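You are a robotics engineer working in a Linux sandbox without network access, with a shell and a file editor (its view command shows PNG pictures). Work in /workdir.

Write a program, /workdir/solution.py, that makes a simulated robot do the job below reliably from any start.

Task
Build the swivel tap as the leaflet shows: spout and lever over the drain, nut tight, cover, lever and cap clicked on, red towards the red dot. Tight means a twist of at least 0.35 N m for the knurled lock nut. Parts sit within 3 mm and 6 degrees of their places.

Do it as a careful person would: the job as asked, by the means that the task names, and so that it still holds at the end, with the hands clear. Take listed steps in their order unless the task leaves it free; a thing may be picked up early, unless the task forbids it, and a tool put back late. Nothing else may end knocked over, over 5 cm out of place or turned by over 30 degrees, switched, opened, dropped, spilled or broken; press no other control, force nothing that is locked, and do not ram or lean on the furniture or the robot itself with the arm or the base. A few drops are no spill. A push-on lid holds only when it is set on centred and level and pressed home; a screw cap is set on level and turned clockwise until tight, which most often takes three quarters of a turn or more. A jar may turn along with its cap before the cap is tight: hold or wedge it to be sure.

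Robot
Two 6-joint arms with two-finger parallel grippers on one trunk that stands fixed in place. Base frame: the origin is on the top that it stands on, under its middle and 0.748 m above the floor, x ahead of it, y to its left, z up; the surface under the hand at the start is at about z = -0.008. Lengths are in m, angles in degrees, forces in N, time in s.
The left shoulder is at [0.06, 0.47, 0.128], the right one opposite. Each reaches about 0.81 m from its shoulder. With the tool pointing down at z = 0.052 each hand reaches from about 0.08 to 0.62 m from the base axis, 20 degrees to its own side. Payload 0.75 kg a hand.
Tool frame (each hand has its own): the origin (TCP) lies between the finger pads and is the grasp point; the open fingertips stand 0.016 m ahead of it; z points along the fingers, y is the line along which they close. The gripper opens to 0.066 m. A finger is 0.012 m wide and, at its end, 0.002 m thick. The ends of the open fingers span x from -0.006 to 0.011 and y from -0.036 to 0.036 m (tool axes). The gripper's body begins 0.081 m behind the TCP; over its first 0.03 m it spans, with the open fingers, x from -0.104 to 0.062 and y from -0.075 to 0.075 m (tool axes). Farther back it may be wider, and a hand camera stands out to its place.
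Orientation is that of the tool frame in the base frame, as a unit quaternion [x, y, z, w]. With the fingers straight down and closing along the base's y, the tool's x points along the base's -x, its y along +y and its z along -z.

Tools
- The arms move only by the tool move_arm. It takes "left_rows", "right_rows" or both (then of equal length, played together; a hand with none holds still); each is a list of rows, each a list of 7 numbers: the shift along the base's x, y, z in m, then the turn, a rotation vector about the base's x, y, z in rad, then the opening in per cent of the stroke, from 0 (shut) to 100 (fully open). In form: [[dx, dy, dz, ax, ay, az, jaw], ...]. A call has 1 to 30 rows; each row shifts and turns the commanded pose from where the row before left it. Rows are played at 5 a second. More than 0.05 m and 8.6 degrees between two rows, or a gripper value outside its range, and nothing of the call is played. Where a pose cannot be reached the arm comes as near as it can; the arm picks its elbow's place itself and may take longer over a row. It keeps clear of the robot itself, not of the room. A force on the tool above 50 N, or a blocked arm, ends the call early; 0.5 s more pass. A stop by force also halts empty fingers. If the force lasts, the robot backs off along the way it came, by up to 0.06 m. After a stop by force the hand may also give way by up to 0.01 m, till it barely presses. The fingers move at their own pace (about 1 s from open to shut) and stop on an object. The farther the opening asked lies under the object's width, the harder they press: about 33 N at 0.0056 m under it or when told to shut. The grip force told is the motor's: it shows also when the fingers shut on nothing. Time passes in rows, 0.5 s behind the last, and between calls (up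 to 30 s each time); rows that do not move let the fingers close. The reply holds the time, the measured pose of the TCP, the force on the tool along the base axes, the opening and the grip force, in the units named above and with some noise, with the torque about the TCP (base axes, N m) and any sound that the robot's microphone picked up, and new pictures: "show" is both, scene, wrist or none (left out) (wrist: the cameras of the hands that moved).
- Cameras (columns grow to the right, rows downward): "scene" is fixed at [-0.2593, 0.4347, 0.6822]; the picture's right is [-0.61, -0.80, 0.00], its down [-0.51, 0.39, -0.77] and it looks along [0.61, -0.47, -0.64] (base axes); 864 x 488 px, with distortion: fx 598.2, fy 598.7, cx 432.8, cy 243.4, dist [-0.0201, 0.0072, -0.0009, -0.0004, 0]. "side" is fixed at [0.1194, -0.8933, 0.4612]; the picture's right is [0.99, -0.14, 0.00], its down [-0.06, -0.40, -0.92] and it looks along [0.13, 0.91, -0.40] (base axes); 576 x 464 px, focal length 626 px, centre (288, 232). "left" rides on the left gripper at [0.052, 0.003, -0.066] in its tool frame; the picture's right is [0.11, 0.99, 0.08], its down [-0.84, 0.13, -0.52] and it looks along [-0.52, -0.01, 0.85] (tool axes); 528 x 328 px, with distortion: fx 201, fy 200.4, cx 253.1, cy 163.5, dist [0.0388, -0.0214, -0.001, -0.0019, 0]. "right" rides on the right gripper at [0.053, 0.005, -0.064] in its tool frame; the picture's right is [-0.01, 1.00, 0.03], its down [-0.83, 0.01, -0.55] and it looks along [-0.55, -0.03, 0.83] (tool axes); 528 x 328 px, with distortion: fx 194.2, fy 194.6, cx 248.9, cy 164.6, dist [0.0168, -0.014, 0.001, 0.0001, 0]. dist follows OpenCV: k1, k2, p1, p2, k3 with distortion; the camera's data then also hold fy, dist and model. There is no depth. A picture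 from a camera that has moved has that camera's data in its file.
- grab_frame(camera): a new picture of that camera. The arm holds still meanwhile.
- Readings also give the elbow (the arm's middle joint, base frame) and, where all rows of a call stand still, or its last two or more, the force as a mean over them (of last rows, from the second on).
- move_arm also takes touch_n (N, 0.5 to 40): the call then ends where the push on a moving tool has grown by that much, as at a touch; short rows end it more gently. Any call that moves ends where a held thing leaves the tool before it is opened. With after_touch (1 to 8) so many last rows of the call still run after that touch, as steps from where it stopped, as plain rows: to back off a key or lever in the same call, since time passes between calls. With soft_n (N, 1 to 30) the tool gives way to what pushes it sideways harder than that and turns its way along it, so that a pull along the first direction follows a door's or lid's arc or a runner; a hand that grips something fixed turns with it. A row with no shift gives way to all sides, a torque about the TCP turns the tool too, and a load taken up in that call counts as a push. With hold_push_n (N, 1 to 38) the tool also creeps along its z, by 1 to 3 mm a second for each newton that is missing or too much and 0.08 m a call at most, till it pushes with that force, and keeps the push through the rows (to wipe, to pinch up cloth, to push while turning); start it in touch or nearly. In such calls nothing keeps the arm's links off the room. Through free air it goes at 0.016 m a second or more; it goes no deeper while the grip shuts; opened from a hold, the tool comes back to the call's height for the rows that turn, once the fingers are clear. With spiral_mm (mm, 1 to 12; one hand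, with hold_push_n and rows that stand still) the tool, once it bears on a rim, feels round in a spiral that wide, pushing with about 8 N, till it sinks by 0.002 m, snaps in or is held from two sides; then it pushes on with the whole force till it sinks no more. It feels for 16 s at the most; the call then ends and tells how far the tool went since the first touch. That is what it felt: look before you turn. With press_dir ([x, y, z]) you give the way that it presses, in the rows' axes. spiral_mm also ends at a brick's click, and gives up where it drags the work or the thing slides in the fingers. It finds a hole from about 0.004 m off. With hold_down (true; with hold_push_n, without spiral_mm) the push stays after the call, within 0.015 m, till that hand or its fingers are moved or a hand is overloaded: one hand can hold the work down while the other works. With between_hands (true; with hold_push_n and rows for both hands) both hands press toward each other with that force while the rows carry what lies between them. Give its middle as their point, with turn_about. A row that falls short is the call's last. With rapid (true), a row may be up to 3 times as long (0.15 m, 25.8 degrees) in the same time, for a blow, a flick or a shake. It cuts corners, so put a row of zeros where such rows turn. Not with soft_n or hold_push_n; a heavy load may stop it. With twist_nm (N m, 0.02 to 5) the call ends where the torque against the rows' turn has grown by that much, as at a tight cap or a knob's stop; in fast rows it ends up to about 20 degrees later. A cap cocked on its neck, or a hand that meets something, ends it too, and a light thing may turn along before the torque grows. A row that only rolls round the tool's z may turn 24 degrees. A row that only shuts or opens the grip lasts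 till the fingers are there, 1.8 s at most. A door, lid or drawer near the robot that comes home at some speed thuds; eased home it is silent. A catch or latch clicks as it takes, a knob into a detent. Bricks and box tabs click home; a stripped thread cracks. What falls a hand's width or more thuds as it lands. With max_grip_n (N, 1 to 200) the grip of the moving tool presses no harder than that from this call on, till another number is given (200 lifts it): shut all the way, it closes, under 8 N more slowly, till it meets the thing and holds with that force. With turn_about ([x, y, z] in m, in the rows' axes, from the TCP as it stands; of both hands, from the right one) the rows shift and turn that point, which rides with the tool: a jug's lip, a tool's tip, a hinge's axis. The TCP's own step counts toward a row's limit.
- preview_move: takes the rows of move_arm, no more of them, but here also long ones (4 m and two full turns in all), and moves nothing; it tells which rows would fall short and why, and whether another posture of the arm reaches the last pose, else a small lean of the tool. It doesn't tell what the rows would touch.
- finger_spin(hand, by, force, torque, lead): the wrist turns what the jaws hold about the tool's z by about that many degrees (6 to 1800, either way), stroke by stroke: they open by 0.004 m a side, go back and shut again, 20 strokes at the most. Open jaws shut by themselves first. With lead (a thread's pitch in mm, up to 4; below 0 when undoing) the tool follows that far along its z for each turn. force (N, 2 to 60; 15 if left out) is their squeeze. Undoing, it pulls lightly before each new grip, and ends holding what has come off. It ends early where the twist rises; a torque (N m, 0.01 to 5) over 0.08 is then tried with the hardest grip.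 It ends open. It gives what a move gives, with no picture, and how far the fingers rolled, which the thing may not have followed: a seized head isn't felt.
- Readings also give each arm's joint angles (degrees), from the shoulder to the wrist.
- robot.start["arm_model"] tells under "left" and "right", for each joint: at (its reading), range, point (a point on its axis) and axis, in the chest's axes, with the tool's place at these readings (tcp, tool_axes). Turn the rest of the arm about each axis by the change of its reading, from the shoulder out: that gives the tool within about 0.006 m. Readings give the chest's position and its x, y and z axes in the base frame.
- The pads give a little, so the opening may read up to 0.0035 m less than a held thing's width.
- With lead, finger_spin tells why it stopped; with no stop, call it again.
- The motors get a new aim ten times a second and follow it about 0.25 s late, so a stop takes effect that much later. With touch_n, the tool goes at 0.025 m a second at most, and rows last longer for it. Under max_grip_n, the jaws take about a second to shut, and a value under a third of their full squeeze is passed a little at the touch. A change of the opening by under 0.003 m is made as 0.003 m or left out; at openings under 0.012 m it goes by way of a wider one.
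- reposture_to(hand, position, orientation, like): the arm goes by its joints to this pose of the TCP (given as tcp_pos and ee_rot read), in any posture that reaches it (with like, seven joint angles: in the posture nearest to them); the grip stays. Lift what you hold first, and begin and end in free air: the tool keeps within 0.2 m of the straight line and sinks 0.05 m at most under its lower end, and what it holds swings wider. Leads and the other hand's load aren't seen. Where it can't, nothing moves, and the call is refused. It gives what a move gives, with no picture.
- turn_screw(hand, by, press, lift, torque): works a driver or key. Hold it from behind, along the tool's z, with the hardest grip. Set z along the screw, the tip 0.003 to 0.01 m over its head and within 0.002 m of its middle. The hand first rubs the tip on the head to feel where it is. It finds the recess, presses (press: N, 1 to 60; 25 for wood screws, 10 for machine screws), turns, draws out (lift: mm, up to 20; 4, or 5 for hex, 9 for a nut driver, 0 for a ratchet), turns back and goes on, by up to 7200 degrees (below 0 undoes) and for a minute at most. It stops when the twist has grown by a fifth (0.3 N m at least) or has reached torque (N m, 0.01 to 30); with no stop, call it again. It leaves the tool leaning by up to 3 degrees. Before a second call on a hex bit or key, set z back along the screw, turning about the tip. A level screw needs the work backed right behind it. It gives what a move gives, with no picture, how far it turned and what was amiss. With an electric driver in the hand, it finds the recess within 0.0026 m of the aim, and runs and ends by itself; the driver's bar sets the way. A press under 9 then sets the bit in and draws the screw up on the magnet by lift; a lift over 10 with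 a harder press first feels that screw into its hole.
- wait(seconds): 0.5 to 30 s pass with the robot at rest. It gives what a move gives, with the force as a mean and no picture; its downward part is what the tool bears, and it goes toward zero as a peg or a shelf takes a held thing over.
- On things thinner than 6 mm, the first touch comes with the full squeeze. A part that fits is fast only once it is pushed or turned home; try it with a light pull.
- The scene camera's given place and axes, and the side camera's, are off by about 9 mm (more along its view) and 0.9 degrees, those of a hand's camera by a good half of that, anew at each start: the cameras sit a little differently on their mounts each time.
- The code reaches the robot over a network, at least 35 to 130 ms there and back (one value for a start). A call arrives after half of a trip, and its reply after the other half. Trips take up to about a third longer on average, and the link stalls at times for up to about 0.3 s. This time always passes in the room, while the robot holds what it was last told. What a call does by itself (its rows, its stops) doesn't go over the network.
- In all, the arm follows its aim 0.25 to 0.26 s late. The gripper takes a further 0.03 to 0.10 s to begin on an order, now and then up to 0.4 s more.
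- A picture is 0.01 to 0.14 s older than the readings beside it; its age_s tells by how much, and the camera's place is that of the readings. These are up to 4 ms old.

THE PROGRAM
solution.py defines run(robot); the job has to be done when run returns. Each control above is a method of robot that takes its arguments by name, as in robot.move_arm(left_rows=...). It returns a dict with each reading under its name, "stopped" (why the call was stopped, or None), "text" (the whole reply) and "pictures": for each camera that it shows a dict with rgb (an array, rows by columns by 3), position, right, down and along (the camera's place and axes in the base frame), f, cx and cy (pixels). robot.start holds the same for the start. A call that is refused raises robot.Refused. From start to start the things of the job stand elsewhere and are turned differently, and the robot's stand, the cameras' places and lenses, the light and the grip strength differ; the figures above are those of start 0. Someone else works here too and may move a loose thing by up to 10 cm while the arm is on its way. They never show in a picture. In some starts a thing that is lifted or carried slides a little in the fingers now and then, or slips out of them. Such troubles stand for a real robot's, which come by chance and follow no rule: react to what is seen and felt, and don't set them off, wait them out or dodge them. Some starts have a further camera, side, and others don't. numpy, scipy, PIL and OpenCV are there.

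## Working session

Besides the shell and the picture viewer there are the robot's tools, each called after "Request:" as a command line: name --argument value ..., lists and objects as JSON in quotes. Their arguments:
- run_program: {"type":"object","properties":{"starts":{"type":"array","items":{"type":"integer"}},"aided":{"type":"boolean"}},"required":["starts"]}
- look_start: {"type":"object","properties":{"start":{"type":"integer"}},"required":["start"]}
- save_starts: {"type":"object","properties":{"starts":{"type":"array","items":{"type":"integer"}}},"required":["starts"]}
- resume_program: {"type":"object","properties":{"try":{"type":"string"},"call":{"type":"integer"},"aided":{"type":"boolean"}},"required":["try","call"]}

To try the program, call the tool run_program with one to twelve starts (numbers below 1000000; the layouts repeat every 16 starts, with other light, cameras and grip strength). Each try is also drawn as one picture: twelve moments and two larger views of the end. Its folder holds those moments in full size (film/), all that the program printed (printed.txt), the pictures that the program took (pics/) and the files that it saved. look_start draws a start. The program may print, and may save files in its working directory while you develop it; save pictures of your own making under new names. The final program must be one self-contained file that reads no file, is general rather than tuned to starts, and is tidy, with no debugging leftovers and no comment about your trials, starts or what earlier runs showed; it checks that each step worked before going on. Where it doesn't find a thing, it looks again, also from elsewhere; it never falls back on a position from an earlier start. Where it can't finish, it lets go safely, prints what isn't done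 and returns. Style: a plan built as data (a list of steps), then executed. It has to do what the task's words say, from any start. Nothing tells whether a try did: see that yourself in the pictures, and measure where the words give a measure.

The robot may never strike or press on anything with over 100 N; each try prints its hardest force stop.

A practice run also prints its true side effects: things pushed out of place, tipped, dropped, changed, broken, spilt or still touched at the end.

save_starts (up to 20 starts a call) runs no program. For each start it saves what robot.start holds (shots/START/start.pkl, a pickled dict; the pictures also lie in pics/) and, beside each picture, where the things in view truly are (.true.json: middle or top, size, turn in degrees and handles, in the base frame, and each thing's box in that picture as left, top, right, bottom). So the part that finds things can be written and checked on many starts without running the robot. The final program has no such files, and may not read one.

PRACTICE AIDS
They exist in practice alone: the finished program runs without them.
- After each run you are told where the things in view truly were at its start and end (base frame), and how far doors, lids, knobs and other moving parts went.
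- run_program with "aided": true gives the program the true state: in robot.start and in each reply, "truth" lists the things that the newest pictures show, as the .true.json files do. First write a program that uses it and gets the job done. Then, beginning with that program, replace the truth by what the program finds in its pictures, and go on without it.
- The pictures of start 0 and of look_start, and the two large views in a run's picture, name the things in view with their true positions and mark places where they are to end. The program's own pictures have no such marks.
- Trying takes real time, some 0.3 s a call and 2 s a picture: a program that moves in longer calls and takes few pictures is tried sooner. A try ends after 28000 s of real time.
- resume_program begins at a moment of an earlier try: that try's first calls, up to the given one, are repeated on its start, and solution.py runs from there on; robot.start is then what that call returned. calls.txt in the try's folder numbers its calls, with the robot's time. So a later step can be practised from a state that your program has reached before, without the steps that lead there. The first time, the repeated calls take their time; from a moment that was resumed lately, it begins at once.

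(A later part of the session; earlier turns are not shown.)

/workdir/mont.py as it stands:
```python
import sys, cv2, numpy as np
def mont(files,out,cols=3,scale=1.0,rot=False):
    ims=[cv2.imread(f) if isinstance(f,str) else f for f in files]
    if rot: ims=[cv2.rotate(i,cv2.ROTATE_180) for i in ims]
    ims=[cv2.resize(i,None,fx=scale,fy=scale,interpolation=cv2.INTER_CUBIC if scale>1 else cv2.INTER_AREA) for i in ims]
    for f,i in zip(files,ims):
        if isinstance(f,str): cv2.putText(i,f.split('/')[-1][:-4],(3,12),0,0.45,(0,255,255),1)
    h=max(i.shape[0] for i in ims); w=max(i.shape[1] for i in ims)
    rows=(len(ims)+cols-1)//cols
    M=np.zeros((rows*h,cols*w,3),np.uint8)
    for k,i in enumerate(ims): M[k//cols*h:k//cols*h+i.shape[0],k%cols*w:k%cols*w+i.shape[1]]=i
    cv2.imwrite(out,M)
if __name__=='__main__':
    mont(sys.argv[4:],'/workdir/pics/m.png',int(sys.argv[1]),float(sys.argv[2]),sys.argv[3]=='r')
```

Request:
run_program --starts '[517,600,601,602,603,604,605,606,607,608,609,610]'

```text
start 517: the program ran to its end; ended at 1206 s after 578 calls; force stops 0; side effects: none; picture: runs/072_start517/film.png
truly, at the start (base frame, m): slide ring middle [0.152, 0.122, -0.005], turned 60.0 degrees; chrome spout middle [0.262, 0.389, 0.011], turned -34.0 degrees; slide ring middle [0.383, 0.17, -0.005], turned 20.0 degrees; tap cartridge middle [0.379, -0.092, 0.02], turned 33.0 degrees; knurled lock nut middle [0.261, -0.361, -0.001], turned 80.0 degrees; dome cover middle [0.225, -0.127, 0.003], turned -137.0 degrees; tap lever middle [0.35, -0.177, 0.005], turned 75.0 degrees; index cap middle [0.517, -0.189, -0.004], turned -154.0 degrees; leaflet middle [0.64, 0.067, 0.12], turned -89.0 degrees
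truly, at the end (base frame, m): slide ring middle [0.366, 0.019, 0.038], turned -163.0 degrees; chrome spout middle [0.316, 0.017, 0.06], turned -88.0 degrees; slide ring middle [0.366, 0.019, 0.083], turned 83.0 degrees; tap cartridge middle [0.365, 0.019, 0.098], turned -88.0 degrees; knurled lock nut middle [0.367, 0.019, 0.098], turned -104.0 degrees; dome cover middle [0.367, 0.019, 0.099], turned 120.0 degrees; tap lever middle [0.337, 0.018, 0.126], turned -88.0 degrees; index cap middle [0.367, 0.019, 0.139], turned -87.0 degrees; plumbing toolbox lid middle [0.622, 0.501, 0.148], turned to -0.0 degrees (shut 0.0, open 105.0)
truly, parts that move: plumbing toolbox lid turns from 0 (shut) to 105 (open) degrees: -0 at the start, -0 to -0 on the way, -0 at the end
Done: find the plate and the parts.
Done: slide the first ring onto the body.
Done: slide the spout on, over the drain.
Done: slide the second ring on.
Done: set the cartridge in, its lug in the notch.
Done: set the lock nut on its thread.
Done: tighten the lock nut.
Done: swing the spout over the drain.
Done: set the cover on.
Done: click the cover home.
Done: set the lever on, over the drain.
Done: click the lever home.
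Done: set the cap on, red towards the red dot.
Done: click the cap home.
Done: see that the spout is still over the drain.
Done: take the hands clear.

start 600: the program ran to its end; ended at 1163 s after 563 calls; force stops 0; side effects: none; picture: runs/072_start600/film.png
truly, at the start (base frame, m): slide ring middle [0.168, 0.203, 0.001], turned 48.0 degrees; chrome spout middle [0.35, 0.187, 0.018], turned 42.0 degrees; slide ring middle [0.236, 0.333, 0.001], turned 125.0 degrees; tap cartridge middle [0.099, -0.147, 0.028], turned -100.0 degrees; knurled lock nut middle [0.375, -0.078, 0.004], turned 160.0 degrees; dome cover middle [0.149, -0.326, 0.009], turned -149.0 degrees; tap lever middle [0.193, -0.163, 0.011], turned -175.0 degrees; index cap middle [0.266, -0.069, 0.002], turned 180.0 degrees; plumbing toolbox lid middle [0.55, 0.468, 0.162], turned to -0.0 degrees (shut 0.0, open 105.0); duct tape middle [0.596, -0.429, 0.019], turned -102.0 degrees; leaflet middle [0.572, -0.008, 0.127], turned -92.0 degrees
truly, at the end (base frame, m): slide ring middle [0.282, 0.036, 0.048], turned -73.0 degrees; chrome spout middle [0.225, 0.038, 0.073], turned -92.0 degrees; slide ring middle [0.282, 0.035, 0.098], turned -25.0 degrees; tap cartridge middle [0.279, 0.036, 0.115], turned -92.0 degrees; knurled lock nut middle [0.281, 0.036, 0.115], turned -129.0 degrees; dome cover middle [0.281, 0.036, 0.116], turned 74.0 degrees; tap lever middle [0.248, 0.036, 0.146], turned -91.0 degrees; index cap middle [0.281, 0.036, 0.161], turned -92.0 degrees; plumbing toolbox lid middle [0.55, 0.468, 0.162], turned to -0.0 degrees (shut 0.0, open 105.0); plumbing toolbox middle [0.551, 0.468, 0.058], turned -105.0 degrees; duct tape middle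 [0.596, -0.429, 0.019], turned -102.0 degrees; leaflet middle [0.572, -0.008, 0.127], turned -92.0 degrees
truly, parts that move: plumbing toolbox lid turns from 0 (shut) to 105 (open) degrees: -0 at the start, -0 to -0 on the way, -0 at the end
Done: find the plate and the parts.
Done: slide the first ring onto the body.
Done: slide the spout on, over the drain.
Trouble with the step 'slide the second ring on': the slide ring is not where it was seen.
Done: slide the second ring on.
Done: set the cartridge in, its lug in the notch.
Done: set the lock nut on its thread.
Done: tighten the lock nut.
Done: swing the spout over the drain.
Done: set the cover on.
Done: click the cover home.
Done: set the lever on, over the drain.
Done: click the lever home.
Done: set the cap on, red towards the red dot.
Done: click the cap home.
Done: see that the spout is still over the drain.
Done: take the hands clear.

start 601: the program ran to its end; ended at 1148 s after 581 calls; force stops 0; side effects: none; picture: runs/072_start601/film.png
truly, at the start (base frame, m): slide ring middle [0.092, 0.206, -0.001], turned -88.0 degrees; chrome spout middle [0.435, 0.197, 0.014], turned 131.0 degrees; slide ring middle [0.306, 0.462, -0.001], turned -20.0 degrees; tap cartridge middle [0.142, -0.206, 0.024], turned 15.0 degrees; knurled lock nut middle [0.352, -0.087, 0.002], turned -102.0 degrees; dome cover middle [0.111, 0.073, 0.007], turned 96.0 degrees; tap lever middle [0.282, -0.087, 0.008], turned -22.0 degrees; index cap middle [0.215, -0.22, -0.001], turned -92.0 degrees; duct tape middle [0.543, -0.482, 0.019], turned -66.0 degrees; plumbing toolbox lid middle [0.743, 0.436, 0.162], turned to -0.0 degrees (shut 0.0, open 105.0); leaflet middle [0.594, -0.007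, 0.129], turned -109.0 degrees
truly, at the end (base frame, m): slide ring middle [0.349, 0.046, 0.043], turned 122.0 degrees; chrome spout middle [0.298, 0.06, 0.067], turned -105.0 degrees; slide ring middle [0.349, 0.045, 0.092], turned 147.0 degrees; tap cartridge middle [0.348, 0.046, 0.107], turned -108.0 degrees; knurled lock nut middle [0.35, 0.046, 0.108], turned -127.0 degrees; dome cover middle [0.35, 0.046, 0.108], turned -173.0 degrees; tap lever middle [0.319, 0.053, 0.137], turned -105.0 degrees; index cap middle [0.35, 0.045, 0.151], turned -104.0 degrees; duct tape middle [0.543, -0.482, 0.019], turned -66.0 degrees
truly, parts that move: plumbing toolbox lid turns from 0 (shut) to 105 (open) degrees: -0 at the start, -0 to -0 on the way, -0 at the end
Done: find the plate and the parts.
Done: slide the first ring onto the body.
Done: slide the spout on, over the drain.
Done: slide the second ring on.
Done: set the cartridge in, its lug in the notch.
Done: set the lock nut on its thread.
Done: tighten the lock nut.
Done: swing the spout over the drain.
Done: set the cover on.
Done: click the cover home.
Done: set the lever on, over the drain.
Done: click the lever home.
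Done: set the cap on, red towards the red dot.
Done: click the cap home.
Done: see that the spout is still over the drain.
Done: take the hands clear.

start 602: the program ran to its end; ended at 1229 s after 582 calls; force stops 0; side effects: none; picture: runs/072_start602/film.png
truly, at the start (base frame, m): slide ring middle [0.186, 0.22, -0.005], turned 97.0 degrees; chrome spout middle [0.416, 0.19, 0.01], turned -88.0 degrees; slide ring middle [0.348, 0.388, -0.005], turned -43.0 degrees; tap cartridge middle [0.106, -0.229, 0.02], turned 123.0 degrees; knurled lock nut middle [0.298, -0.164, -0.001], turned 41.0 degrees; dome cover middle [0.289, -0.239, 0.003], turned 167.0 degrees; tap lever middle [0.388, -0.297, 0.005], turned 77.0 degrees; index cap middle [0.2, -0.189, -0.004], turned -71.0 degrees; leaflet middle [0.594, -0.092, 0.126], turned -100.0 degrees
truly, at the end (base frame, m): 
truly, parts that move: plumbing toolbox lid turns from 0 (shut) to 105 (open) degrees: -0 at the start, -0 to -0 on the way, -0 at the end
Done: find the plate and the parts.
Trouble with the step 'slide the first ring onto the body': the slide ring is not where it was seen.
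Done: slide the first ring onto the body.
Done: slide the spout on, over the drain.
Done: slide the second ring on.
Done: set the cartridge in, its lug in the notch.
Done: set the lock nut on its thread.
Done: tighten the lock nut.
Done: swing the spout over the drain.
Done: set the cover on.
Done: click the cover home.
Done: set the lever on, over the drain.
Done: click the lever home.
Done: set the cap on, red towards the red dot.
Done: click the cap home.
Done: see that the spout is still over the drain.
Done: take the hands clear.

start 603: the program ran to its end; ended at 1187 s after 598 calls; force stops 0; side effects: none; picture: runs/072_start603/film.png
truly, at the start (base frame, m): slide ring middle [0.106, 0.237, 0.002], turned 85.0 degrees; chrome spout middle [0.268, 0.306, 0.018], turned -50.0 degrees; slide ring middle [0.222, 0.413, 0.002], turned 78.0 degrees; tap cartridge middle [0.058, 0.135, 0.028], turned 101.0 degrees; knurled lock nut middle [0.162, -0.266, 0.006], turned -105.0 degrees; dome cover middle [0.255, -0.064, 0.011], turned -164.0 degrees; tap lever middle [0.345, -0.216, 0.012], turned 174.0 degrees; index cap middle [0.164, -0.159, 0.003], turned -108.0 degrees; leaflet middle [0.578, 0.094, 0.14], turned -76.0 degrees
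truly, at the end (base frame, m): slide ring middle [0.306, 0.111, 0.096], turned 155.0 degrees; chrome spout middle [0.253, 0.104, 0.071], turned -81.0 degrees; slide ring middle [0.307, 0.112, 0.047], turned -122.0 degrees; tap cartridge middle [0.305, 0.111, 0.112], turned -82.0 degrees; knurled lock nut middle [0.307, 0.112, 0.112], turned -93.0 degrees; dome cover middle [0.307, 0.112, 0.112], turned -154.0 degrees; tap lever middle [0.276, 0.107, 0.142], turned -81.0 degrees; index cap middle [0.307, 0.112, 0.156], turned -81.0 degrees; plumbing toolbox lid middle [0.516, 0.58, 0.17], turned to -0.0 degrees (shut 0.0, open 105.0); leaflet middle [0.578, 0.094, 0.14], turned -76.0 degrees
truly, parts that move: plumbing toolbox lid turns from 0 (shut) to 105 (open) degrees: -0 at the start, -0 to -0 on the way, -0 at the end
Done: find the plate and the parts.
Done: slide the first ring onto the body.
Done: slide the spout on, over the drain.
Done: slide the second ring on.
Done: set the cartridge in, its lug in the notch.
Done: set the lock nut on its thread.
Done: tighten the lock nut.
Done: swing the spout over the drain.
Done: set the cover on.
Done: click the cover home.
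Done: set the lever on, over the drain.
Done: click the lever home.
Done: set the cap on, red towards the red dot.
Done: click the cap home.
Done: see that the spout is still over the drain.
Done: take the hands clear.

start 604: the program ran to its end; ended at 1202 s after 579 calls; force stops 0; side effects: none; picture: runs/072_start604/film.png
truly, at the start (base frame, m): slide ring middle [0.267, 0.108, -0.004], turned 57.0 degrees; chrome spout middle [0.36, -0.169, 0.011], turned 56.0 degrees; slide ring middle [0.294, 0.255, -0.004], turned -155.0 degrees; tap cartridge middle [0.186, -0.303, 0.021], turned 160.0 degrees; knurled lock nut middle [0.069, -0.249, -0.001], turned -77.0 degrees; dome cover middle [0.244, -0.416, 0.004], turned -96.0 degrees; tap lever middle [0.378, 0.169, 0.006], turned 164.0 degrees; index cap middle [0.032, -0.303, -0.003], turned -99.0 degrees; leaflet middle [0.583, -0.048, 0.124], turned -102.0 degrees; plumbing toolbox lid middle [0.728, 0.361, 0.157], turned to -0.0 degrees (shut 0.0, open 105.0)
truly, at the end (base frame, m): slide ring middle [0.328, -0.027, 0.039], turned 118.0 degrees; chrome spout middle [0.279, -0.016, 0.061], turned -104.0 degrees; slide ring middle [0.328, -0.027, 0.084], turned -63.0 degrees; tap cartridge middle [0.326, -0.027, 0.099], turned -104.0 degrees; knurled lock nut middle [0.328, -0.028, 0.1], turned 27.0 degrees; dome cover middle [0.328, -0.028, 0.1], turned 86.0 degrees; tap lever middle [0.299, -0.02, 0.128], turned -105.0 degrees; index cap middle [0.328, -0.028, 0.141], turned -104.0 degrees; leaflet middle [0.583, -0.048, 0.124], turned -102.0 degrees
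truly, parts that move: plumbing toolbox lid turns from 0 (shut) to 105 (open) degrees: -0 at the start, -0 to -0 on the way, -0 at the end
Done: find the plate and the parts.
Done: slide the first ring onto the body.
Done: slide the spout on, over the drain.
Done: slide the second ring on.
Done: set the cartridge in, its lug in the notch.
Done: set the lock nut on its thread.
Done: tighten the lock nut.
Done: swing the spout over the drain.
Done: set the cover on.
Done: click the cover home.
Trouble with the step 'set the lever on, over the drain': the lever is not where it was seen.
Done: set the lever on, over the drain.
Done: click the lever home.
Done: set the cap on, red towards the red dot.
Done: click the cap home.
Done: see that the spout is still over the drain.
Done: take the hands clear.

start 605: the program ran to its end; ended at 1088 s after 541 calls; force stops 0; side effects: none; picture: runs/072_start605/film.png
truly, at the start (base frame, m): slide ring middle [0.18, 0.024, -0.004], turned 6.0 degrees; chrome spout middle [0.338, 0.231, 0.012], turned 177.0 degrees; slide ring middle [0.17, 0.187, -0.004], turned -39.0 degrees; tap cartridge middle [0.206, -0.499, 0.022], turned -99.0 degrees; knurled lock nut middle [0.441, -0.067, 0.0], turned -15.0 degrees; dome cover middle [0.022, -0.266, 0.004], turned -49.0 degrees; tap lever middle [0.342, -0.256, 0.006], turned -160.0 degrees; index cap middle [0.187, -0.294, -0.003], turned 104.0 degrees; leaflet middle [0.6, -0.111, 0.123], turned -96.0 degrees; plumbing toolbox lid middle [0.576, 0.374, 0.148], turned to -0.0 degrees (shut 0.0, open 105.0); plumbing toolbox middle [0.577, 0.373, 0.05], turned -107.0 degrees
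truly, at the end (base frame, m): slide ring middle [0.324, -0.092, 0.041], turned 95.0 degrees; chrome spout middle [0.271, -0.091, 0.064], turned -92.0 degrees; slide ring middle [0.324, -0.092, 0.088], turned -131.0 degrees; tap cartridge middle [0.322, -0.092, 0.103], turned -92.0 degrees; knurled lock nut middle [0.324, -0.092, 0.104], turned 59.0 degrees; dome cover middle [0.324, -0.092, 0.104], turned 129.0 degrees; tap lever middle [0.293, -0.091, 0.133], turned -92.0 degrees; index cap middle [0.324, -0.092, 0.147], turned -92.0 degrees; plumbing toolbox lid middle [0.576, 0.374, 0.148], turned to -0.0 degrees (shut 0.0, open 105.0); plumbing toolbox middle [0.577, 0.373, 0.05], turned -107.0 degrees; leaflet middle [0.6, -0.111, 0.123], turned -96.0 degrees
truly, parts that move: plumbing toolbox lid turns from 0 (shut) to 105 (open) degrees: -0 at the start, -0 to -0 on the way, -0 at the end
Done: find the plate and the parts.
Done: slide the first ring onto the body.
Done: slide the spout on, over the drain.
Done: slide the second ring on.
Done: set the cartridge in, its lug in the notch.
Done: set the lock nut on its thread.
Done: tighten the lock nut.
Done: swing the spout over the drain.
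Done: set the cover on.
Done: click the cover home.
Done: set the lever on, over the drain.
Done: click the lever home.
Done: set the cap on, red towards the red dot.
Done: click the cap home.
Done: see that the spout is still over the drain.
Done: take the hands clear.

start 606: the program ran to its end; ended at 1244 s after 594 calls; force stops 0; side effects: none; picture: runs/072_start606/film.png
truly, at the start (base frame, m): slide ring middle [0.27, 0.302, 0.001], turned 94.0 degrees; chrome spout middle [0.218, 0.174, 0.017], turned 82.0 degrees; slide ring middle [0.136, 0.056, 0.001], turned -43.0 degrees; tap cartridge middle [0.261, -0.322, 0.027], turned 85.0 degrees; knurled lock nut middle [0.209, -0.283, 0.004], turned 178.0 degrees; dome cover middle [0.194, -0.17, 0.009], turned 54.0 degrees; tap lever middle [0.347, -0.206, 0.011], turned -50.0 degrees; index cap middle [0.286, -0.355, 0.001], turned 126.0 degrees; leaflet middle [0.572, -0.017, 0.137], turned -87.0 degrees; plumbing toolbox lid middle [0.519, 0.441, 0.167], turned to -0.0 degrees (shut 0.0, open 105.0)
truly, at the end (base frame, m): slide ring middle [0.316, -0.047, 0.096], turned 177.0 degrees; chrome spout middle [0.262, -0.054, 0.071], turned -84.0 degrees; slide ring middle [0.317, -0.048, 0.047], turned -156.0 degrees; tap cartridge middle [0.315, -0.048, 0.112], turned -82.0 degrees; dome cover middle [0.317, -0.048, 0.113], turned -44.0 degrees; tap lever middle [0.285, -0.052, 0.143], turned -83.0 degrees; index cap middle [0.317, -0.048, 0.157], turned -83.0 degrees; plumbing toolbox lid middle [0.519, 0.441, 0.167], turned to -0.0 degrees (shut 0.0, open 105.0); plumbing toolbox middle [0.52, 0.441, 0.059], turned -92.0 degrees; leaflet middle [0.572, -0.017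, 0.137], turned -87.0 degrees
truly, parts that move: plumbing toolbox lid turns from 0 (shut) to 105 (open) degrees: -0 at the start, -0 to -0 on the way, -0 at the end
Done: find the plate and the parts.
Trouble with the step 'slide the first ring onto the body': the slide ring is not where it was seen.
Done: slide the first ring onto the body.
Done: slide the spout on, over the drain.
Done: slide the second ring on.
Done: set the cartridge in, its lug in the notch.
Done: set the lock nut on its thread.
Done: tighten the lock nut.
Done: swing the spout over the drain.
Done: set the cover on.
Done: click the cover home.
Done: set the lever on, over the drain.
Done: click the lever home.
Done: set the cap on, red towards the red dot.
Done: click the cap home.
Done: see that the spout is still over the drain.
Done: take the hands clear.

start 607: the program ran to its end; ended at 2058 s after 863 calls; force stops 0; side effects: none; picture: runs/072_start607/film.png
truly, at the start (base frame, m): slide ring middle [0.34, 0.222, -0.004], turned 51.0 degrees; chrome spout middle [0.433, -0.168, 0.013], turned -64.0 degrees; slide ring middle [0.096, 0.203, -0.004], turned -16.0 degrees; tap cartridge middle [0.374, -0.08, 0.024], turned -133.0 degrees; knurled lock nut middle [0.302, -0.302, 0.0], turned 36.0 degrees; dome cover middle [0.235, -0.191, 0.005], turned 170.0 degrees; tap lever middle [0.291, 0.392, 0.007], turned -19.0 degrees; index cap middle [0.031, -0.157, -0.003], turned 87.0 degrees; plumbing toolbox lid middle [0.491, 0.578, 0.162], turned to -0.0 degrees (shut 0.0, open 105.0); leaflet middle [0.567, 0.141, 0.125], turned -80.0 degrees
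truly, at the end (base frame, m): slide ring middle [0.292, 0.069, 0.095], turned 135.0 degrees; chrome spout middle [0.235, 0.058, 0.068], turned -80.0 degrees; slide ring middle [0.292, 0.068, 0.044], turned -157.0 degrees; tap cartridge middle [0.29, 0.067, 0.111], turned -81.0 degrees; knurled lock nut middle [0.292, 0.068, 0.111], turned -120.0 degrees; dome cover middle [0.292, 0.068, 0.112], turned 33.0 degrees; tap lever middle [0.259, 0.062, 0.143], turned -81.0 degrees; index cap middle [0.292, 0.068, 0.157], turned -78.0 degrees; plumbing toolbox lid middle [0.491, 0.578, 0.162], turned to -0.0 degrees (shut 0.0, open 105.0); leaflet middle [0.567, 0.141, 0.125], turned -80.0 degrees; plumbing toolbox middle [0.492, 0.578, 0.055], turned -79.0 degrees
truly, parts that move: plumbing toolbox lid turns from 0 (shut) to 105 (open) degrees: -0 at the start, -0 to -0 on the way, -0 at the end
Done: find the plate and the parts.
Done: slide the first ring onto the body.
Done: slide the spout on, over the drain.
Done: slide the second ring on.
Trouble with the step 'set the cartridge in, its lug in the notch': the cartridge is not between the fingers.
Done: set the cartridge in, its lug in the notch.
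Done: set the lock nut on its thread.
Done: tighten the lock nut.
Done: swing the spout over the drain.
Done: set the cover on.
Done: click the cover home.
Done: set the lever on, over the drain.
Done: click the lever home.
Done: set the cap on, red towards the red dot.
Done: click the cap home.
Done: see that the spout is still over the drain.
Done: take the hands clear.

start 608: the program ran to its end; ended at 1228 s after 601 calls; force stops 0; side effects: none; picture: runs/072_start608/film.png
truly, at the start (base frame, m): slide ring middle [0.326, 0.245, -0.004], turned 76.0 degrees; chrome spout middle [0.47, 0.144, 0.013], turned -174.0 degrees; slide ring middle [0.191, 0.221, -0.004], turned 60.0 degrees; tap cartridge middle [0.197, -0.017, 0.024], turned 19.0 degrees; knurled lock nut middle [0.23, -0.279, 0.0], turned -34.0 degrees; dome cover middle [0.325, -0.37, 0.005], turned 65.0 degrees; tap lever middle [0.403, -0.095, 0.007], turned -150.0 degrees; index cap middle [0.371, -0.249, -0.003], turned -52.0 degrees; leaflet middle [0.64, 0.093, 0.131], turned -81.0 degrees
truly, at the end (base frame, m): slide ring middle [0.384, 0.062, 0.096], turned 88.0 degrees; chrome spout middle [0.328, 0.05, 0.07], turned -79.0 degrees; slide ring middle [0.384, 0.062, 0.044], turned 176.0 degrees; tap cartridge middle [0.383, 0.061, 0.113], turned -81.0 degrees; knurled lock nut middle [0.385, 0.061, 0.113], turned -131.0 degrees; dome cover middle [0.385, 0.061, 0.114], turned 16.0 degrees; tap lever middle [0.351, 0.056, 0.145], turned -81.0 degrees; index cap middle [0.385, 0.061, 0.16], turned -82.0 degrees; plumbing toolbox lid middle [0.579, 0.573, 0.155], turned to -0.0 degrees (shut 0.0, open 105.0); leaflet middle [0.64, 0.093, 0.131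], turned -81.0 degrees
truly, parts that move: plumbing toolbox lid turns from 0 (shut) to 105 (open) degrees: -0 at the start, -0 to -0 on the way, -0 at the end
Done: find the plate and the parts.
Done: slide the first ring onto the body.
Done: slide the spout on, over the drain.
Done: slide the second ring on.
Done: set the cartridge in, its lug in the notch.
Trouble with the step 'set the lock nut on its thread': the lock nut is not where it was seen.
Done: set the lock nut on its thread.
Done: tighten the lock nut.
Done: swing the spout over the drain.
Done: set the cover on.
Done: click the cover home.
Done: set the lever on, over the drain.
Done: click the lever home.
Done: set the cap on, red towards the red dot.
Done: click the cap home.
Done: see that the spout is still over the drain.
Done: take the hands clear.

start 609: the program ran to its end; ended at 1284 s after 639 calls; force stops 0; side effects: none; picture: runs/072_start609/film.png
truly, at the start (base frame, m): slide ring middle [0.295, 0.434, -0.002], turned 24.0 degrees; chrome spout middle [0.385, -0.091, 0.014], turned 172.0 degrees; slide ring middle [0.068, 0.179, -0.002], turned 104.0 degrees; tap cartridge middle [0.311, 0.25, 0.025], turned -107.0 degrees; knurled lock nut middle [0.23, -0.33, 0.001], turned 120.0 degrees; dome cover middle [0.113, -0.305, 0.006], turned -176.0 degrees; tap lever middle [0.438, 0.23, 0.008], turned -57.0 degrees; index cap middle [0.205, -0.036, -0.002], turned 56.0 degrees; duct tape middle [0.566, -0.433, 0.019], turned -115.0 degrees; plumbing toolbox lid middle [0.711, 0.508, 0.172], turned to -0.0 degrees (shut 0.0, open 105.0)
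truly, at the end (base frame, m): slide ring middle [0.369, 0.08, 0.095], turned 96.0 degrees; chrome spout middle [0.314, 0.087, 0.069], turned -98.0 degrees; slide ring middle [0.37, 0.08, 0.044], turned -69.0 degrees; tap cartridge middle [0.368, 0.08, 0.111], turned -97.0 degrees; knurled lock nut middle [0.37, 0.08, 0.112], turned 112.0 degrees; dome cover middle [0.37, 0.08, 0.112], turned 40.0 degrees; tap lever middle [0.337, 0.084, 0.142], turned -98.0 degrees; index cap middle [0.37, 0.08, 0.157], turned -98.0 degrees; duct tape middle [0.566, -0.433, 0.019], turned -115.0 degrees
truly, parts that move: plumbing toolbox lid turns from 0 (shut) to 105 (open) degrees: -0 at the start, -0 to -0 on the way, -0 at the end
Done: find the plate and the parts.
Done: slide the first ring onto the body.
Done: slide the spout on, over the drain.
Trouble with the step 'slide the second ring on': the slide ring is not where it was seen.
Done: slide the second ring on.
Done: set the cartridge in, its lug in the notch.
Done: set the lock nut on its thread.
Done: tighten the lock nut.
Done: swing the spout over the drain.
Done: set the cover on.
Done: click the cover home.
Done: set the lever on, over the drain.
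Done: click the lever home.
Done: set the cap on, red towards the red dot.
Done: click the cap home.
Done: see that the spout is still over the drain.
Done: take the hands clear.

start 610: the program ran to its end; ended at 1451 s after 723 calls; force stops 0; side effects: none; picture: runs/072_start610/film.png
truly, at the start (base frame, m): slide ring middle [0.333, 0.157, -0.005], turned -50.0 degrees; chrome spout middle [0.425, 0.273, 0.01], turned 180.0 degrees; slide ring middle [0.112, 0.246, -0.005], turned 78.0 degrees; tap cartridge middle [0.407, -0.126, 0.02], turned -31.0 degrees; knurled lock nut middle [0.265, -0.295, -0.002], turned -82.0 degrees; dome cover middle [0.116, -0.216, 0.003], turned 13.0 degrees; tap lever middle [0.272, -0.116, 0.005], turned 155.0 degrees; index cap middle [0.237, -0.415, -0.004], turned -105.0 degrees; leaflet middle [0.601, -0.066, 0.121], turned -95.0 degrees
truly, at the end (base frame, m): slide ring middle [0.351, -0.021, 0.038], turned -134.0 degrees; chrome spout middle [0.3, -0.012, 0.061], turned -101.0 degrees; slide ring middle [0.35, -0.022, 0.085], turned -71.0 degrees; tap cartridge middle [0.349, -0.022, 0.1], turned -103.0 degrees; knurled lock nut middle [0.351, -0.022, 0.101], turned -119.0 degrees; dome cover middle [0.351, -0.022, 0.101], turned 166.0 degrees; tap lever middle [0.321, -0.015, 0.129], turned -103.0 degrees; index cap middle [0.35, -0.022, 0.143], turned -103.0 degrees; plumbing toolbox lid middle [0.683, 0.385, 0.166], turned to -0.0 degrees (shut 0.0, open 105.0); duct tape middle [0.489, -0.56, 0.014], turned -136.0 degrees; leaflet middle [0.601, -0.066, 0.121], turned -95.0 degrees
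truly, parts that move: plumbing toolbox lid turns from 0 (shut) to 105 (open) degrees: -0 at the start, -0 to -0 on the way, -0 at the end
Done: find the plate and the parts.
Done: slide the first ring onto the body.
Trouble with the step 'slide the spout on, over the drain': the spout is not where it was seen.
Done: slide the spout on, over the drain.
Trouble with the step 'slide the second ring on': the slide ring has slid to the very tips of the fingers.
Done: slide the second ring on.
Done: set the cartridge in, its lug in the notch.
Done: set the lock nut on its thread.
Done: tighten the lock nut.
Done: swing the spout over the drain.
Done: set the cover on.
Done: click the cover home.
Done: set the lever on, over the drain.
Done: click the lever home.
Done: set the cap on, red towards the red dot.
Done: click the cap home.
Done: see that the spout is still over the drain.
Done: take the hands clear.
```

View /workdir/runs/072_start602/film.png

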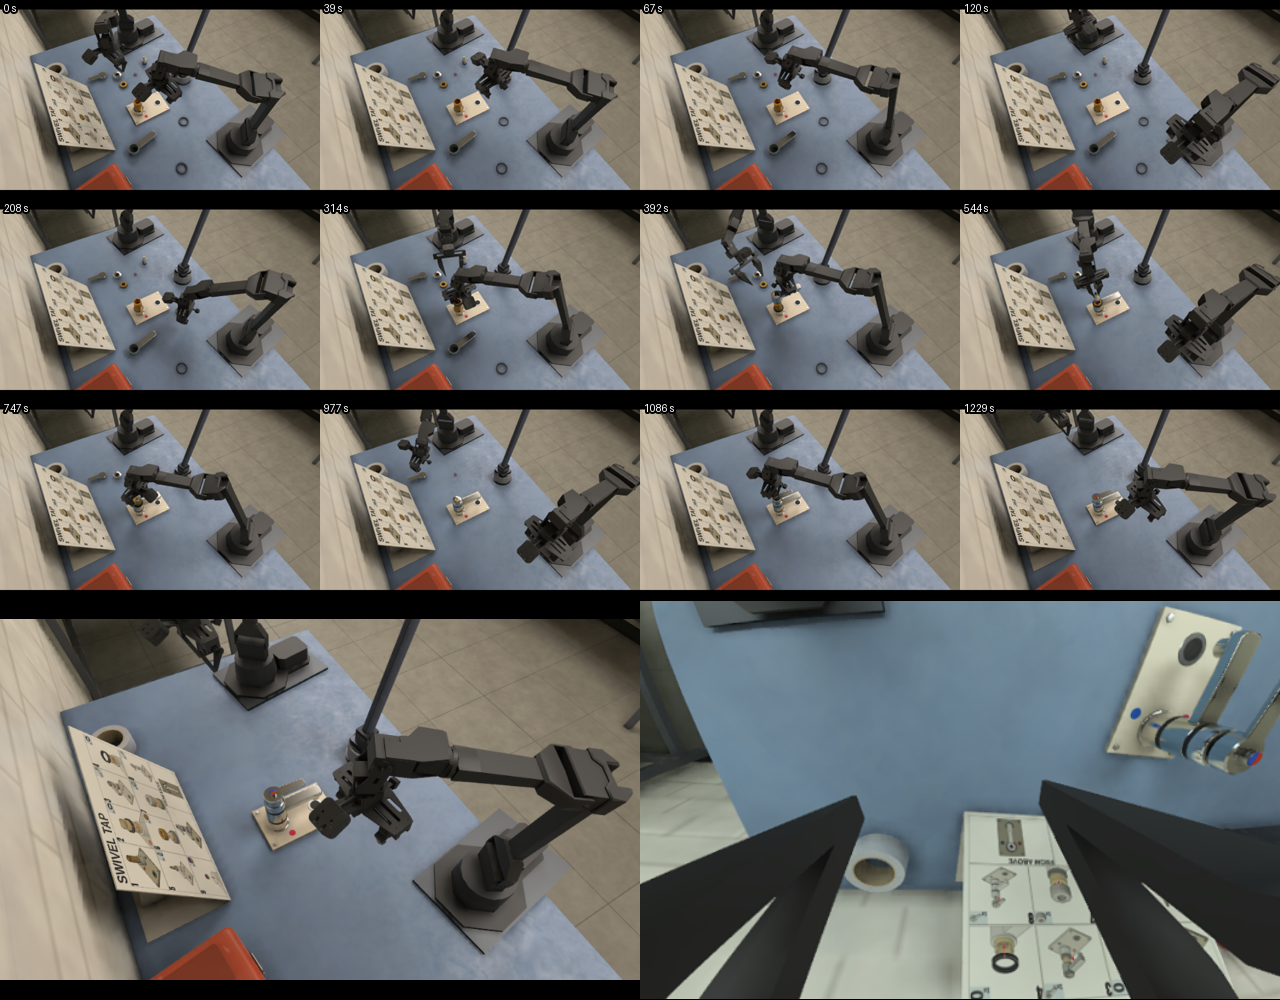

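View /workdir/runs/072_start606/film.png

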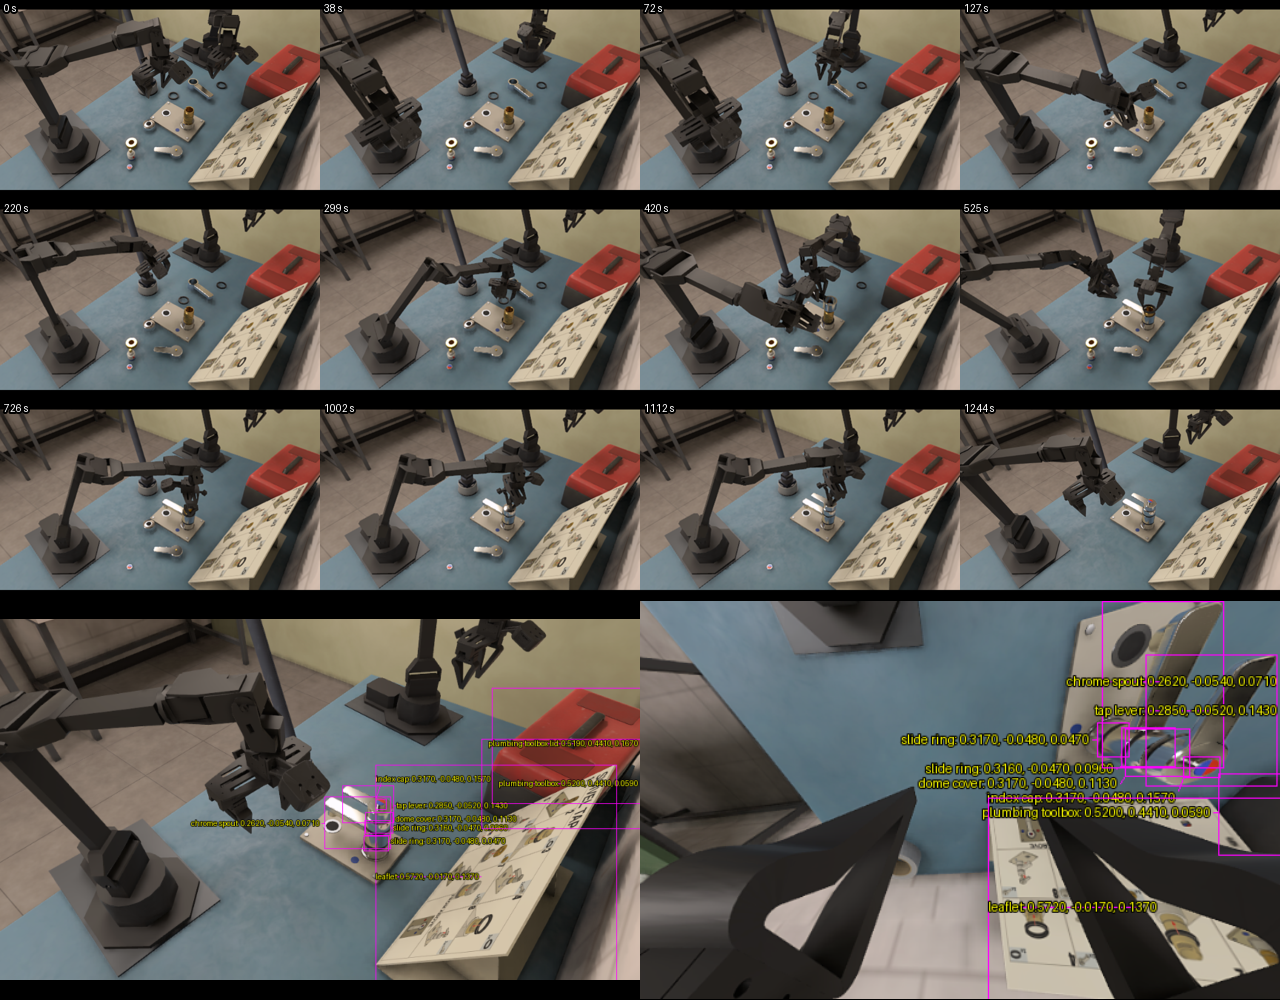

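View /workdir/runs/072_start607/film.png

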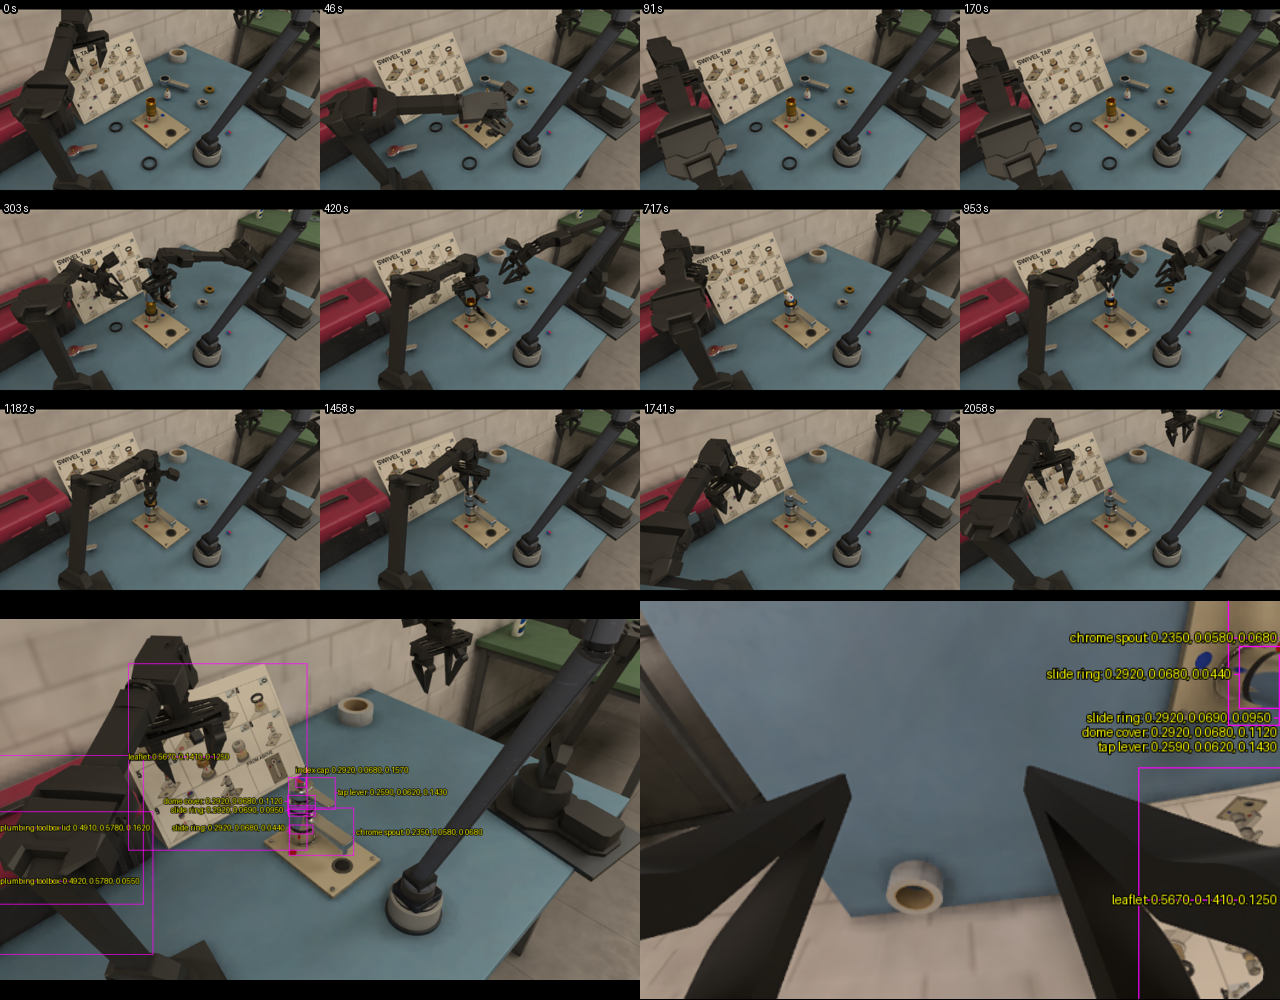

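```bash
cd /workdir; ls runs/072_start602/pics | grep png | tail -12 | paste -s; ls runs/072_start602/film | paste -s; ls runs/072_start607/pics | grep png | awk -F_ '$1>190 && $1<600' | sed 's/.png//' | paste -s; cat src/82_click.py src/85_nut.py
```

```text
545_left.png	561_left.png	564_right.png	566_right.png	578_right.png	583_right.png	584_left.png	609_left.png	610_right.png	614_left.png	630_left.png	632_left.png
00_0s.png	01_39s.png	02_67s.png	03_120s.png	04_208s.png	05_314s.png	06_392s.png	07_544s.png	08_747s.png	09_977s.png	10_1086s.png	11_1229s.png
193_left	194_right	199_left	201_left	213_left	218_left	219_right	233_left	234_right	237_left	238_right	242_right	245_right	252_right	257_right	258_left	270_right	271_left	282_right	284_right	286_right	291_left	293_left	295_left	297_left	300_left	302_left	304_left	306_left	308_left	310_left	314_right	316_right	318_right	320_right	322_right	324_right	328_left	330_left	332_left	334_left	337_left	339_left	341_left	343_left	346_left	350_right	352_right	355_right	357_right	360_right	365_left	367_left	375_left	385_left	387_left	389_left	391_left	393_left	395_left	398_left	401_left	403_left	415_left	421_left	422_right	442_left	443_right	446_left	447_right	454_right	456_right	463_right	468_right	469_left	481_right	482_left	485_left	486_right	490_left	557_left	559_left	565_right	567_right	575_right	580_right	581_left
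# ---------------------------------------------------------------- clicking parts home

# how far outward and sideways of the axis the fingertips are set
PRESS_SPOTS = [(0, 0), (0, 0), (2.5, 0), (-2.5, 0), (0, 2), (0, -2)]


def upright_over(arm, place):
    """The tool with its fingertips at place, as upright as the arm gets it there."""
    tool = arm.within_reach(frame(place, hand_axes(arm, place, 0)) @ frame(-PAD))
    return frame(place, tool[:3, :3]) @ frame(-PAD)


def sight_top(cell, arm, part, depth):
    """Fits the topmost part from above, its height free by depth, and centres the arm on it."""
    view = sight_tap(cell, arm.look())
    sight_spout(cell, [view])
    others, freedom = cell.things_but(part), spread((2, 2, depth), 0)
    seeds = [part.at(raised(part.pose, rise * MM)) for rise in (0, -depth, depth)]
    fit = best_fit(fit_edges([view], seed, freedom, reaches, others, swell=part.shape.swell)
                   for seed in seeds for reaches in (WIDE, WIDE[3:]))
    trace("top", part, fit, float(cell.plate.local(fit.thing.position)[2]))
    if fit.share > 0.4:
        arm.shift = arm.shift - (fit.thing.position - part.position) * [1, 1, 0]
    return replace(fit, thing=turned_to_red(view, fit.thing)) if part.shape is CAP else fit


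def press_on(cell, arm, part, spot):
    """Presses on the top of a part with the fingertips, on either side of what sticks out of it."""
    place = part.world(UP * (part.shape.height - 6 * (part.shape is LEVER)))
    axes = upright_over(arm, place + UP * 8 * MM)[:3, :3]
    lower_corner = (axes[:, 2] * [1, 1, 0] * 25 * MM).clip(-3 * MM, 3 * MM)
    touch = frame(place + lower_corner + arm.bearing(place) @ (*spot, 0) * MM, axes)
    arm.set_jaw(part.shape.grip.width * part.unit - 26 * MM)
    arm.move(raised(touch, 8 * MM) @ frame(-PAD), 6 * MM)
    arm.settle(raised(touch, 8 * MM), spread((0.9, 0.9, 3.5), 1), frame(PAD))
    arm.guide([raised(touch, height * MM) for height in (6, 4, 2, 1, 0, -1)], frame(PAD), -2 * UP)
    with suppress(Blocked):
        for push in np.linspace(8, PUSH_LIMIT + 3, 6):
            here = raised(touch, to_world(arm.tool, PAD)[2] - touch[2, 3])
            arm.guide([here] * 3, frame(PAD), -push * UP)
            trace("press", float(push), gap(touch, arm.tool @ frame(PAD)), arm)
    arm.ease()
    arm.rise(cell.top + HOVER - to_world(arm.tool, PAD)[2])
    arm.set_jaw(STROKE)


def click_home(cell, fitting):
    """Presses the part until it snaps. One that has turned or come off is put on anew."""
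    for tries, spot in enumerate(PRESS_SPOTS):
        if cell.built[-1].shape is not fitting.shape:
            put_on(cell, fitting)
        part, arm = cell.built[-1], cell.nearer_arm(cell.plate.position)
        cell.park(cell.other(arm))
        cell.travel(arm, upright_over(arm, part.world(UP * (part.shape.height + 15))))
        fit = sight_top(cell, arm, part, 0.2)
        twist = heading(inverse(part.pose) @ fit.thing.pose)
        trace("twist", float(twist / DEG), cell.snapped)
        if fit.share < 0.3 and not cell.snapped:
            cell.lost_at = cell.built.pop().position
        elif abs(twist) > min(3.2 + tries + 2 * cell.snapped, 5.2) * DEG and tries < 4:
            cell.loose.append(cell.built.pop().at(swung(part.pose, twist)))
        elif cell.snapped and tries:
            return
        else:
            press_on(cell, arm, part, spot)
    if part in cell.built:
        watch_from_aside(cell, arm, part.middle)
        proud = (sight_seat(cell, arm, part).thing.position - part.position)[2]
        if cell.snapped or proud < fitting.snap * MM / 2:
            return
    raise Trouble(f"the {part.shape.name} does not click home")


# ---------------------------------------------------------------- the lock nut

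TIGHT = 0.39  # N m over the running twist
LAST_TWIST = 0.62  # N m as the wrist reads it, its own friction included
PITCH = 1.5
TIGHT_SEAT = 96.6
WOUND_BACK = JOINT_LOW[5] + 8 * DEG


def over_nut(arm, nut, tips):
    """The upright tool on the nut's axis, its wrist wound back, its fingertips at that height."""
    tool = arm.within_reach(frame(nut.world(UP * tips) + UP * PAD[2], DOWN))
    axes = tool[:3, :3] @ about_z(WOUND_BACK - arm.joints_for(tool)[5])
    return frame(nut.world(UP * tips), axes) @ frame(-PAD)


def sight_nut(cell, arm, nut):
    """Looks from above how far down the nut is."""
    cell.travel(arm, over_nut(arm, nut, 42))
    fit = sight_top(cell, arm, nut, 3)
    if fit.share < 0.4:
        raise Trouble("the lock nut is not seen on its thread")
    nut.pose = raised(nut.pose, (fit.thing.position - nut.position)[2])


def grip_nut(arm, nut):
    """Closes the fingers on the nut. Gives the pose of the fingertips."""
    grip = over_nut(arm, nut, 2)
    arm.follow(arm.sweep(arm.joints, np.r_[arm.joints[:5], WOUND_BACK], 30 * MM))
    arm.move(grip, 6 * MM)
    arm.settle(grip, spread(0.9, 0.7))
    arm.set_jaw(0)
    trace("shut", gap(grip, arm.tool), arm)
    if abs(arm.width - 0.98 * nut.shape.grip.width * nut.unit) > 3.5 * MM:
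        raise Trouble("the fingers do not close on the lock nut")
    return grip @ frame(PAD)


def run_down(arm, nut):
    """Turns the nut by one stroke of the wrist. Tells whether the twist rose to tight."""
    tips, angles, tight = grip_nut(arm, nut), np.arange(1, 30) * 7.8 * DEG, False
    lead = PITCH * nut.unit / (2 * np.pi)
    try:
        arm.guide([raised(swung(tips, angle), -lead * angle) for angle in angles],
                  frame(PAD), -2 * UP, twist_nm=TIGHT)
    except Blocked as stop:
        tight = "torque grew" in str(stop)
        if not tight:
            raise
    trace("turn", round((arm.joints[5] - WOUND_BACK) / DEG), tight, arm.torque, gap(tips, arm.tool @ frame(PAD))[:3].round(4), arm)
    nut.pose = raised(nut.pose, -lead * (arm.joints[5] - WOUND_BACK))
    arm.ease()
    arm.set_jaw(STROKE)
    return tight


def last_twist(arm, nut):
    """Twists the nut in small steps, as the wrist springs back a little after a stop."""
    tips = grip_nut(arm, nut)
    for angle in np.arange(2, 15, 2) * DEG:
        arm.guide([swung(tips, angle)] * 2, frame(PAD), -2 * UP)
        trace("twist", arm.torque, gap(tips, arm.tool @ frame(PAD)), arm)
        if arm.torque[2] > LAST_TWIST:
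            break
    arm.ease()
    arm.set_jaw(STROKE)


def tighten(cell, fitting):
    """Turns the nut until it is tight and is seen to be down."""
    nut, arm = cell.built[-1], cell.nearer_arm(cell.plate.position)
    cell.park(cell.other(arm))
    sight_nut(cell, arm, nut)
    if not any(run_down(arm, nut) for _ in range(8)):
        raise Trouble("the lock nut does not get tight")
    last_twist(arm, nut)
    by_turns = nut.position[2]
    sight_nut(cell, arm, nut)
    if min(by_turns, nut.position[2]) > cell.on_axis(TIGHT_SEAT + 2.6)[2, 3]:
        raise Trouble("the lock nut binds short of its seat")
    nut.pose = cell.on_axis(TIGHT_SEAT)
```

```bash
cd /workdir && python3 - <<'EOF'
import sys,cv2
sys.path.insert(0,'.')
from mont import mont
ims=[]
for r,ns in (('602',['614_left','630_left','632_left']),('607',['258_left','271_left','286_right','293_left','367_left','375_left','385_left','403_left','446_left'])):
    for n in ns:
        im=cv2.imread(f'runs/072_start{r}/pics/{n}.png')[:260,90:420].copy(); im=cv2.resize(im,None,fx=1.25,fy=1.25,interpolation=cv2.INTER_CUBIC)
        cv2.putText(im,r+' '+n,(3,14),0,.5,(0,255,255)); ims.append(im)
mont(ims,'pics/final_check.png',3)
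EOF
cmp solution.py release_072.py && echo same; grep -nE "open\(|import |trial|start [0-9]|debug|TODO|truth" solution.py; sed -n 1,22p solution.py; awk 'length>100' solution.py | wc -l; sed -n '/^def uncover/,/^# ---/p;/^def seek/,/^# ---/p' solution.py
```

```text
same
8:import itertools
9:from contextlib import suppress
10:from dataclasses import dataclass, replace
11:from functools import cached_property
13:import cv2
14:import numpy as np
15:from scipy.ndimage import binary_opening, distance_transform_edt, map_coordinates, maximum_filter
16:from scipy.optimize import least_squares
17:from scipy.spatial.transform import Rotation
"""Builds the swivel tap of the leaflet.

The plate and the parts are known by their edges and are measured by fitting those edges to
the pictures. The plate serves as the target on which the arms' joint readings and camera
mounts are calibrated. Poses are 4 x 4 matrices in the base frame; lengths are in metres,
except those of shapes, which are nominal millimetres, scaled by the measured size of the kit.
"""
import itertools
from contextlib import suppress
from dataclasses import dataclass, replace
from functools import cached_property

import cv2
import numpy as np
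from scipy.ndimage import binary_opening, distance_transform_edt, map_coordinates, maximum_filter
from scipy.optimize import least_squares
from scipy.spatial.transform import Rotation

MM = 0.001
DEG = np.pi / 180
UP = np.array([0.0, 0.0, 1.0])

0
def seek(cell, shape):
    """Adds a part that has gone astray to the loose ones, if it shows nearby or anywhere else."""
    tried, close_fits = [], []
    on_tap = Thing(shape, cell.plate.pose, cell.plate.unit).resting(cell.top - 10 * MM)
    for enough, (views, area) in zip((0.33, 0.3, 0.26), sweeps(cell)):
        guesses = [*sightings(cell, shape, views, area)[:8], (0.35, on_tap)]
        for merit, guess in sorted(guesses, key=lambda each: -each[0]):
            if merit < 0.22 or any(length(guess.middle - place) < 40 * MM for place in tried):
                continue
            tried.append(guess.middle)
            uncover(cell, guess)
            arm, size = cell.nearer_arm(guess.middle), length(guess.skin() - guess.middle).max()
            cell.park(cell.other(arm))
            ways = [(*way, 0.15 + size / 2) for way in CLOSE_VIEWS]
            close = cell.look_at(arm, guess.middle, ways)
            close_fits += sightings(cell, shape, close, around(guess.middle, 0.05 + size), [guess])
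            merit, part = best_of(close_fits)
            if merit > 0.4:
                break
        merit, part = best_of(close_fits)
        if merit > enough:
            cell.loose.insert(0, settled(cell, part))
            return


def locate(cell, shape):
    """A loose part of that shape. Of the two rings, one that has gone astray comes first."""
    if cell.lacks(shape):
        seek(cell, shape)
    for part in cell.loose:
        if part.shape is shape:
            return part
    raise Trouble(f"the {shape.name} is not to be seen on the table")


# ---------------------------------------------------------------- choosing grasps
def uncover(cell, part):
    """Swings the spout aside if it hangs over a fallen part."""
    def overhang(aside):
        points = cell.spout.at(swung(cell.spout.pose, aside - cell.swing)).skin()
        return points[SPOUT.skin()[:, 0] < -40]

    def room(aside):
        return length((part.skin()[:, None] - overhang(aside))[..., :2]).min()

    def is_clear(aside):
        points = np.vstack([*map(overhang, np.linspace(cell.swing, aside, 12))])
        return min(cell.clearance(points, [cell.plate, *cell.built]),
                   cell.table.distance(points).min()) > 8 * MM

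    if cell.spout and part.middle[2] < cell.spout.position[2] and room(cell.swing) < 15 * MM:
        ways = filter(is_clear, np.array([-90, -65, -45, 45, 65, 90]) * DEG)
        aside = max(ways, key=lambda way: min(room(way), 50 * MM) - 3 * MM * abs(way), default=0)
        if room(aside) > room(cell.swing) + 8 * MM:
            swing_spout(cell, aside)


# ---------------------------------------------------------------- fitting parts to the tap
```

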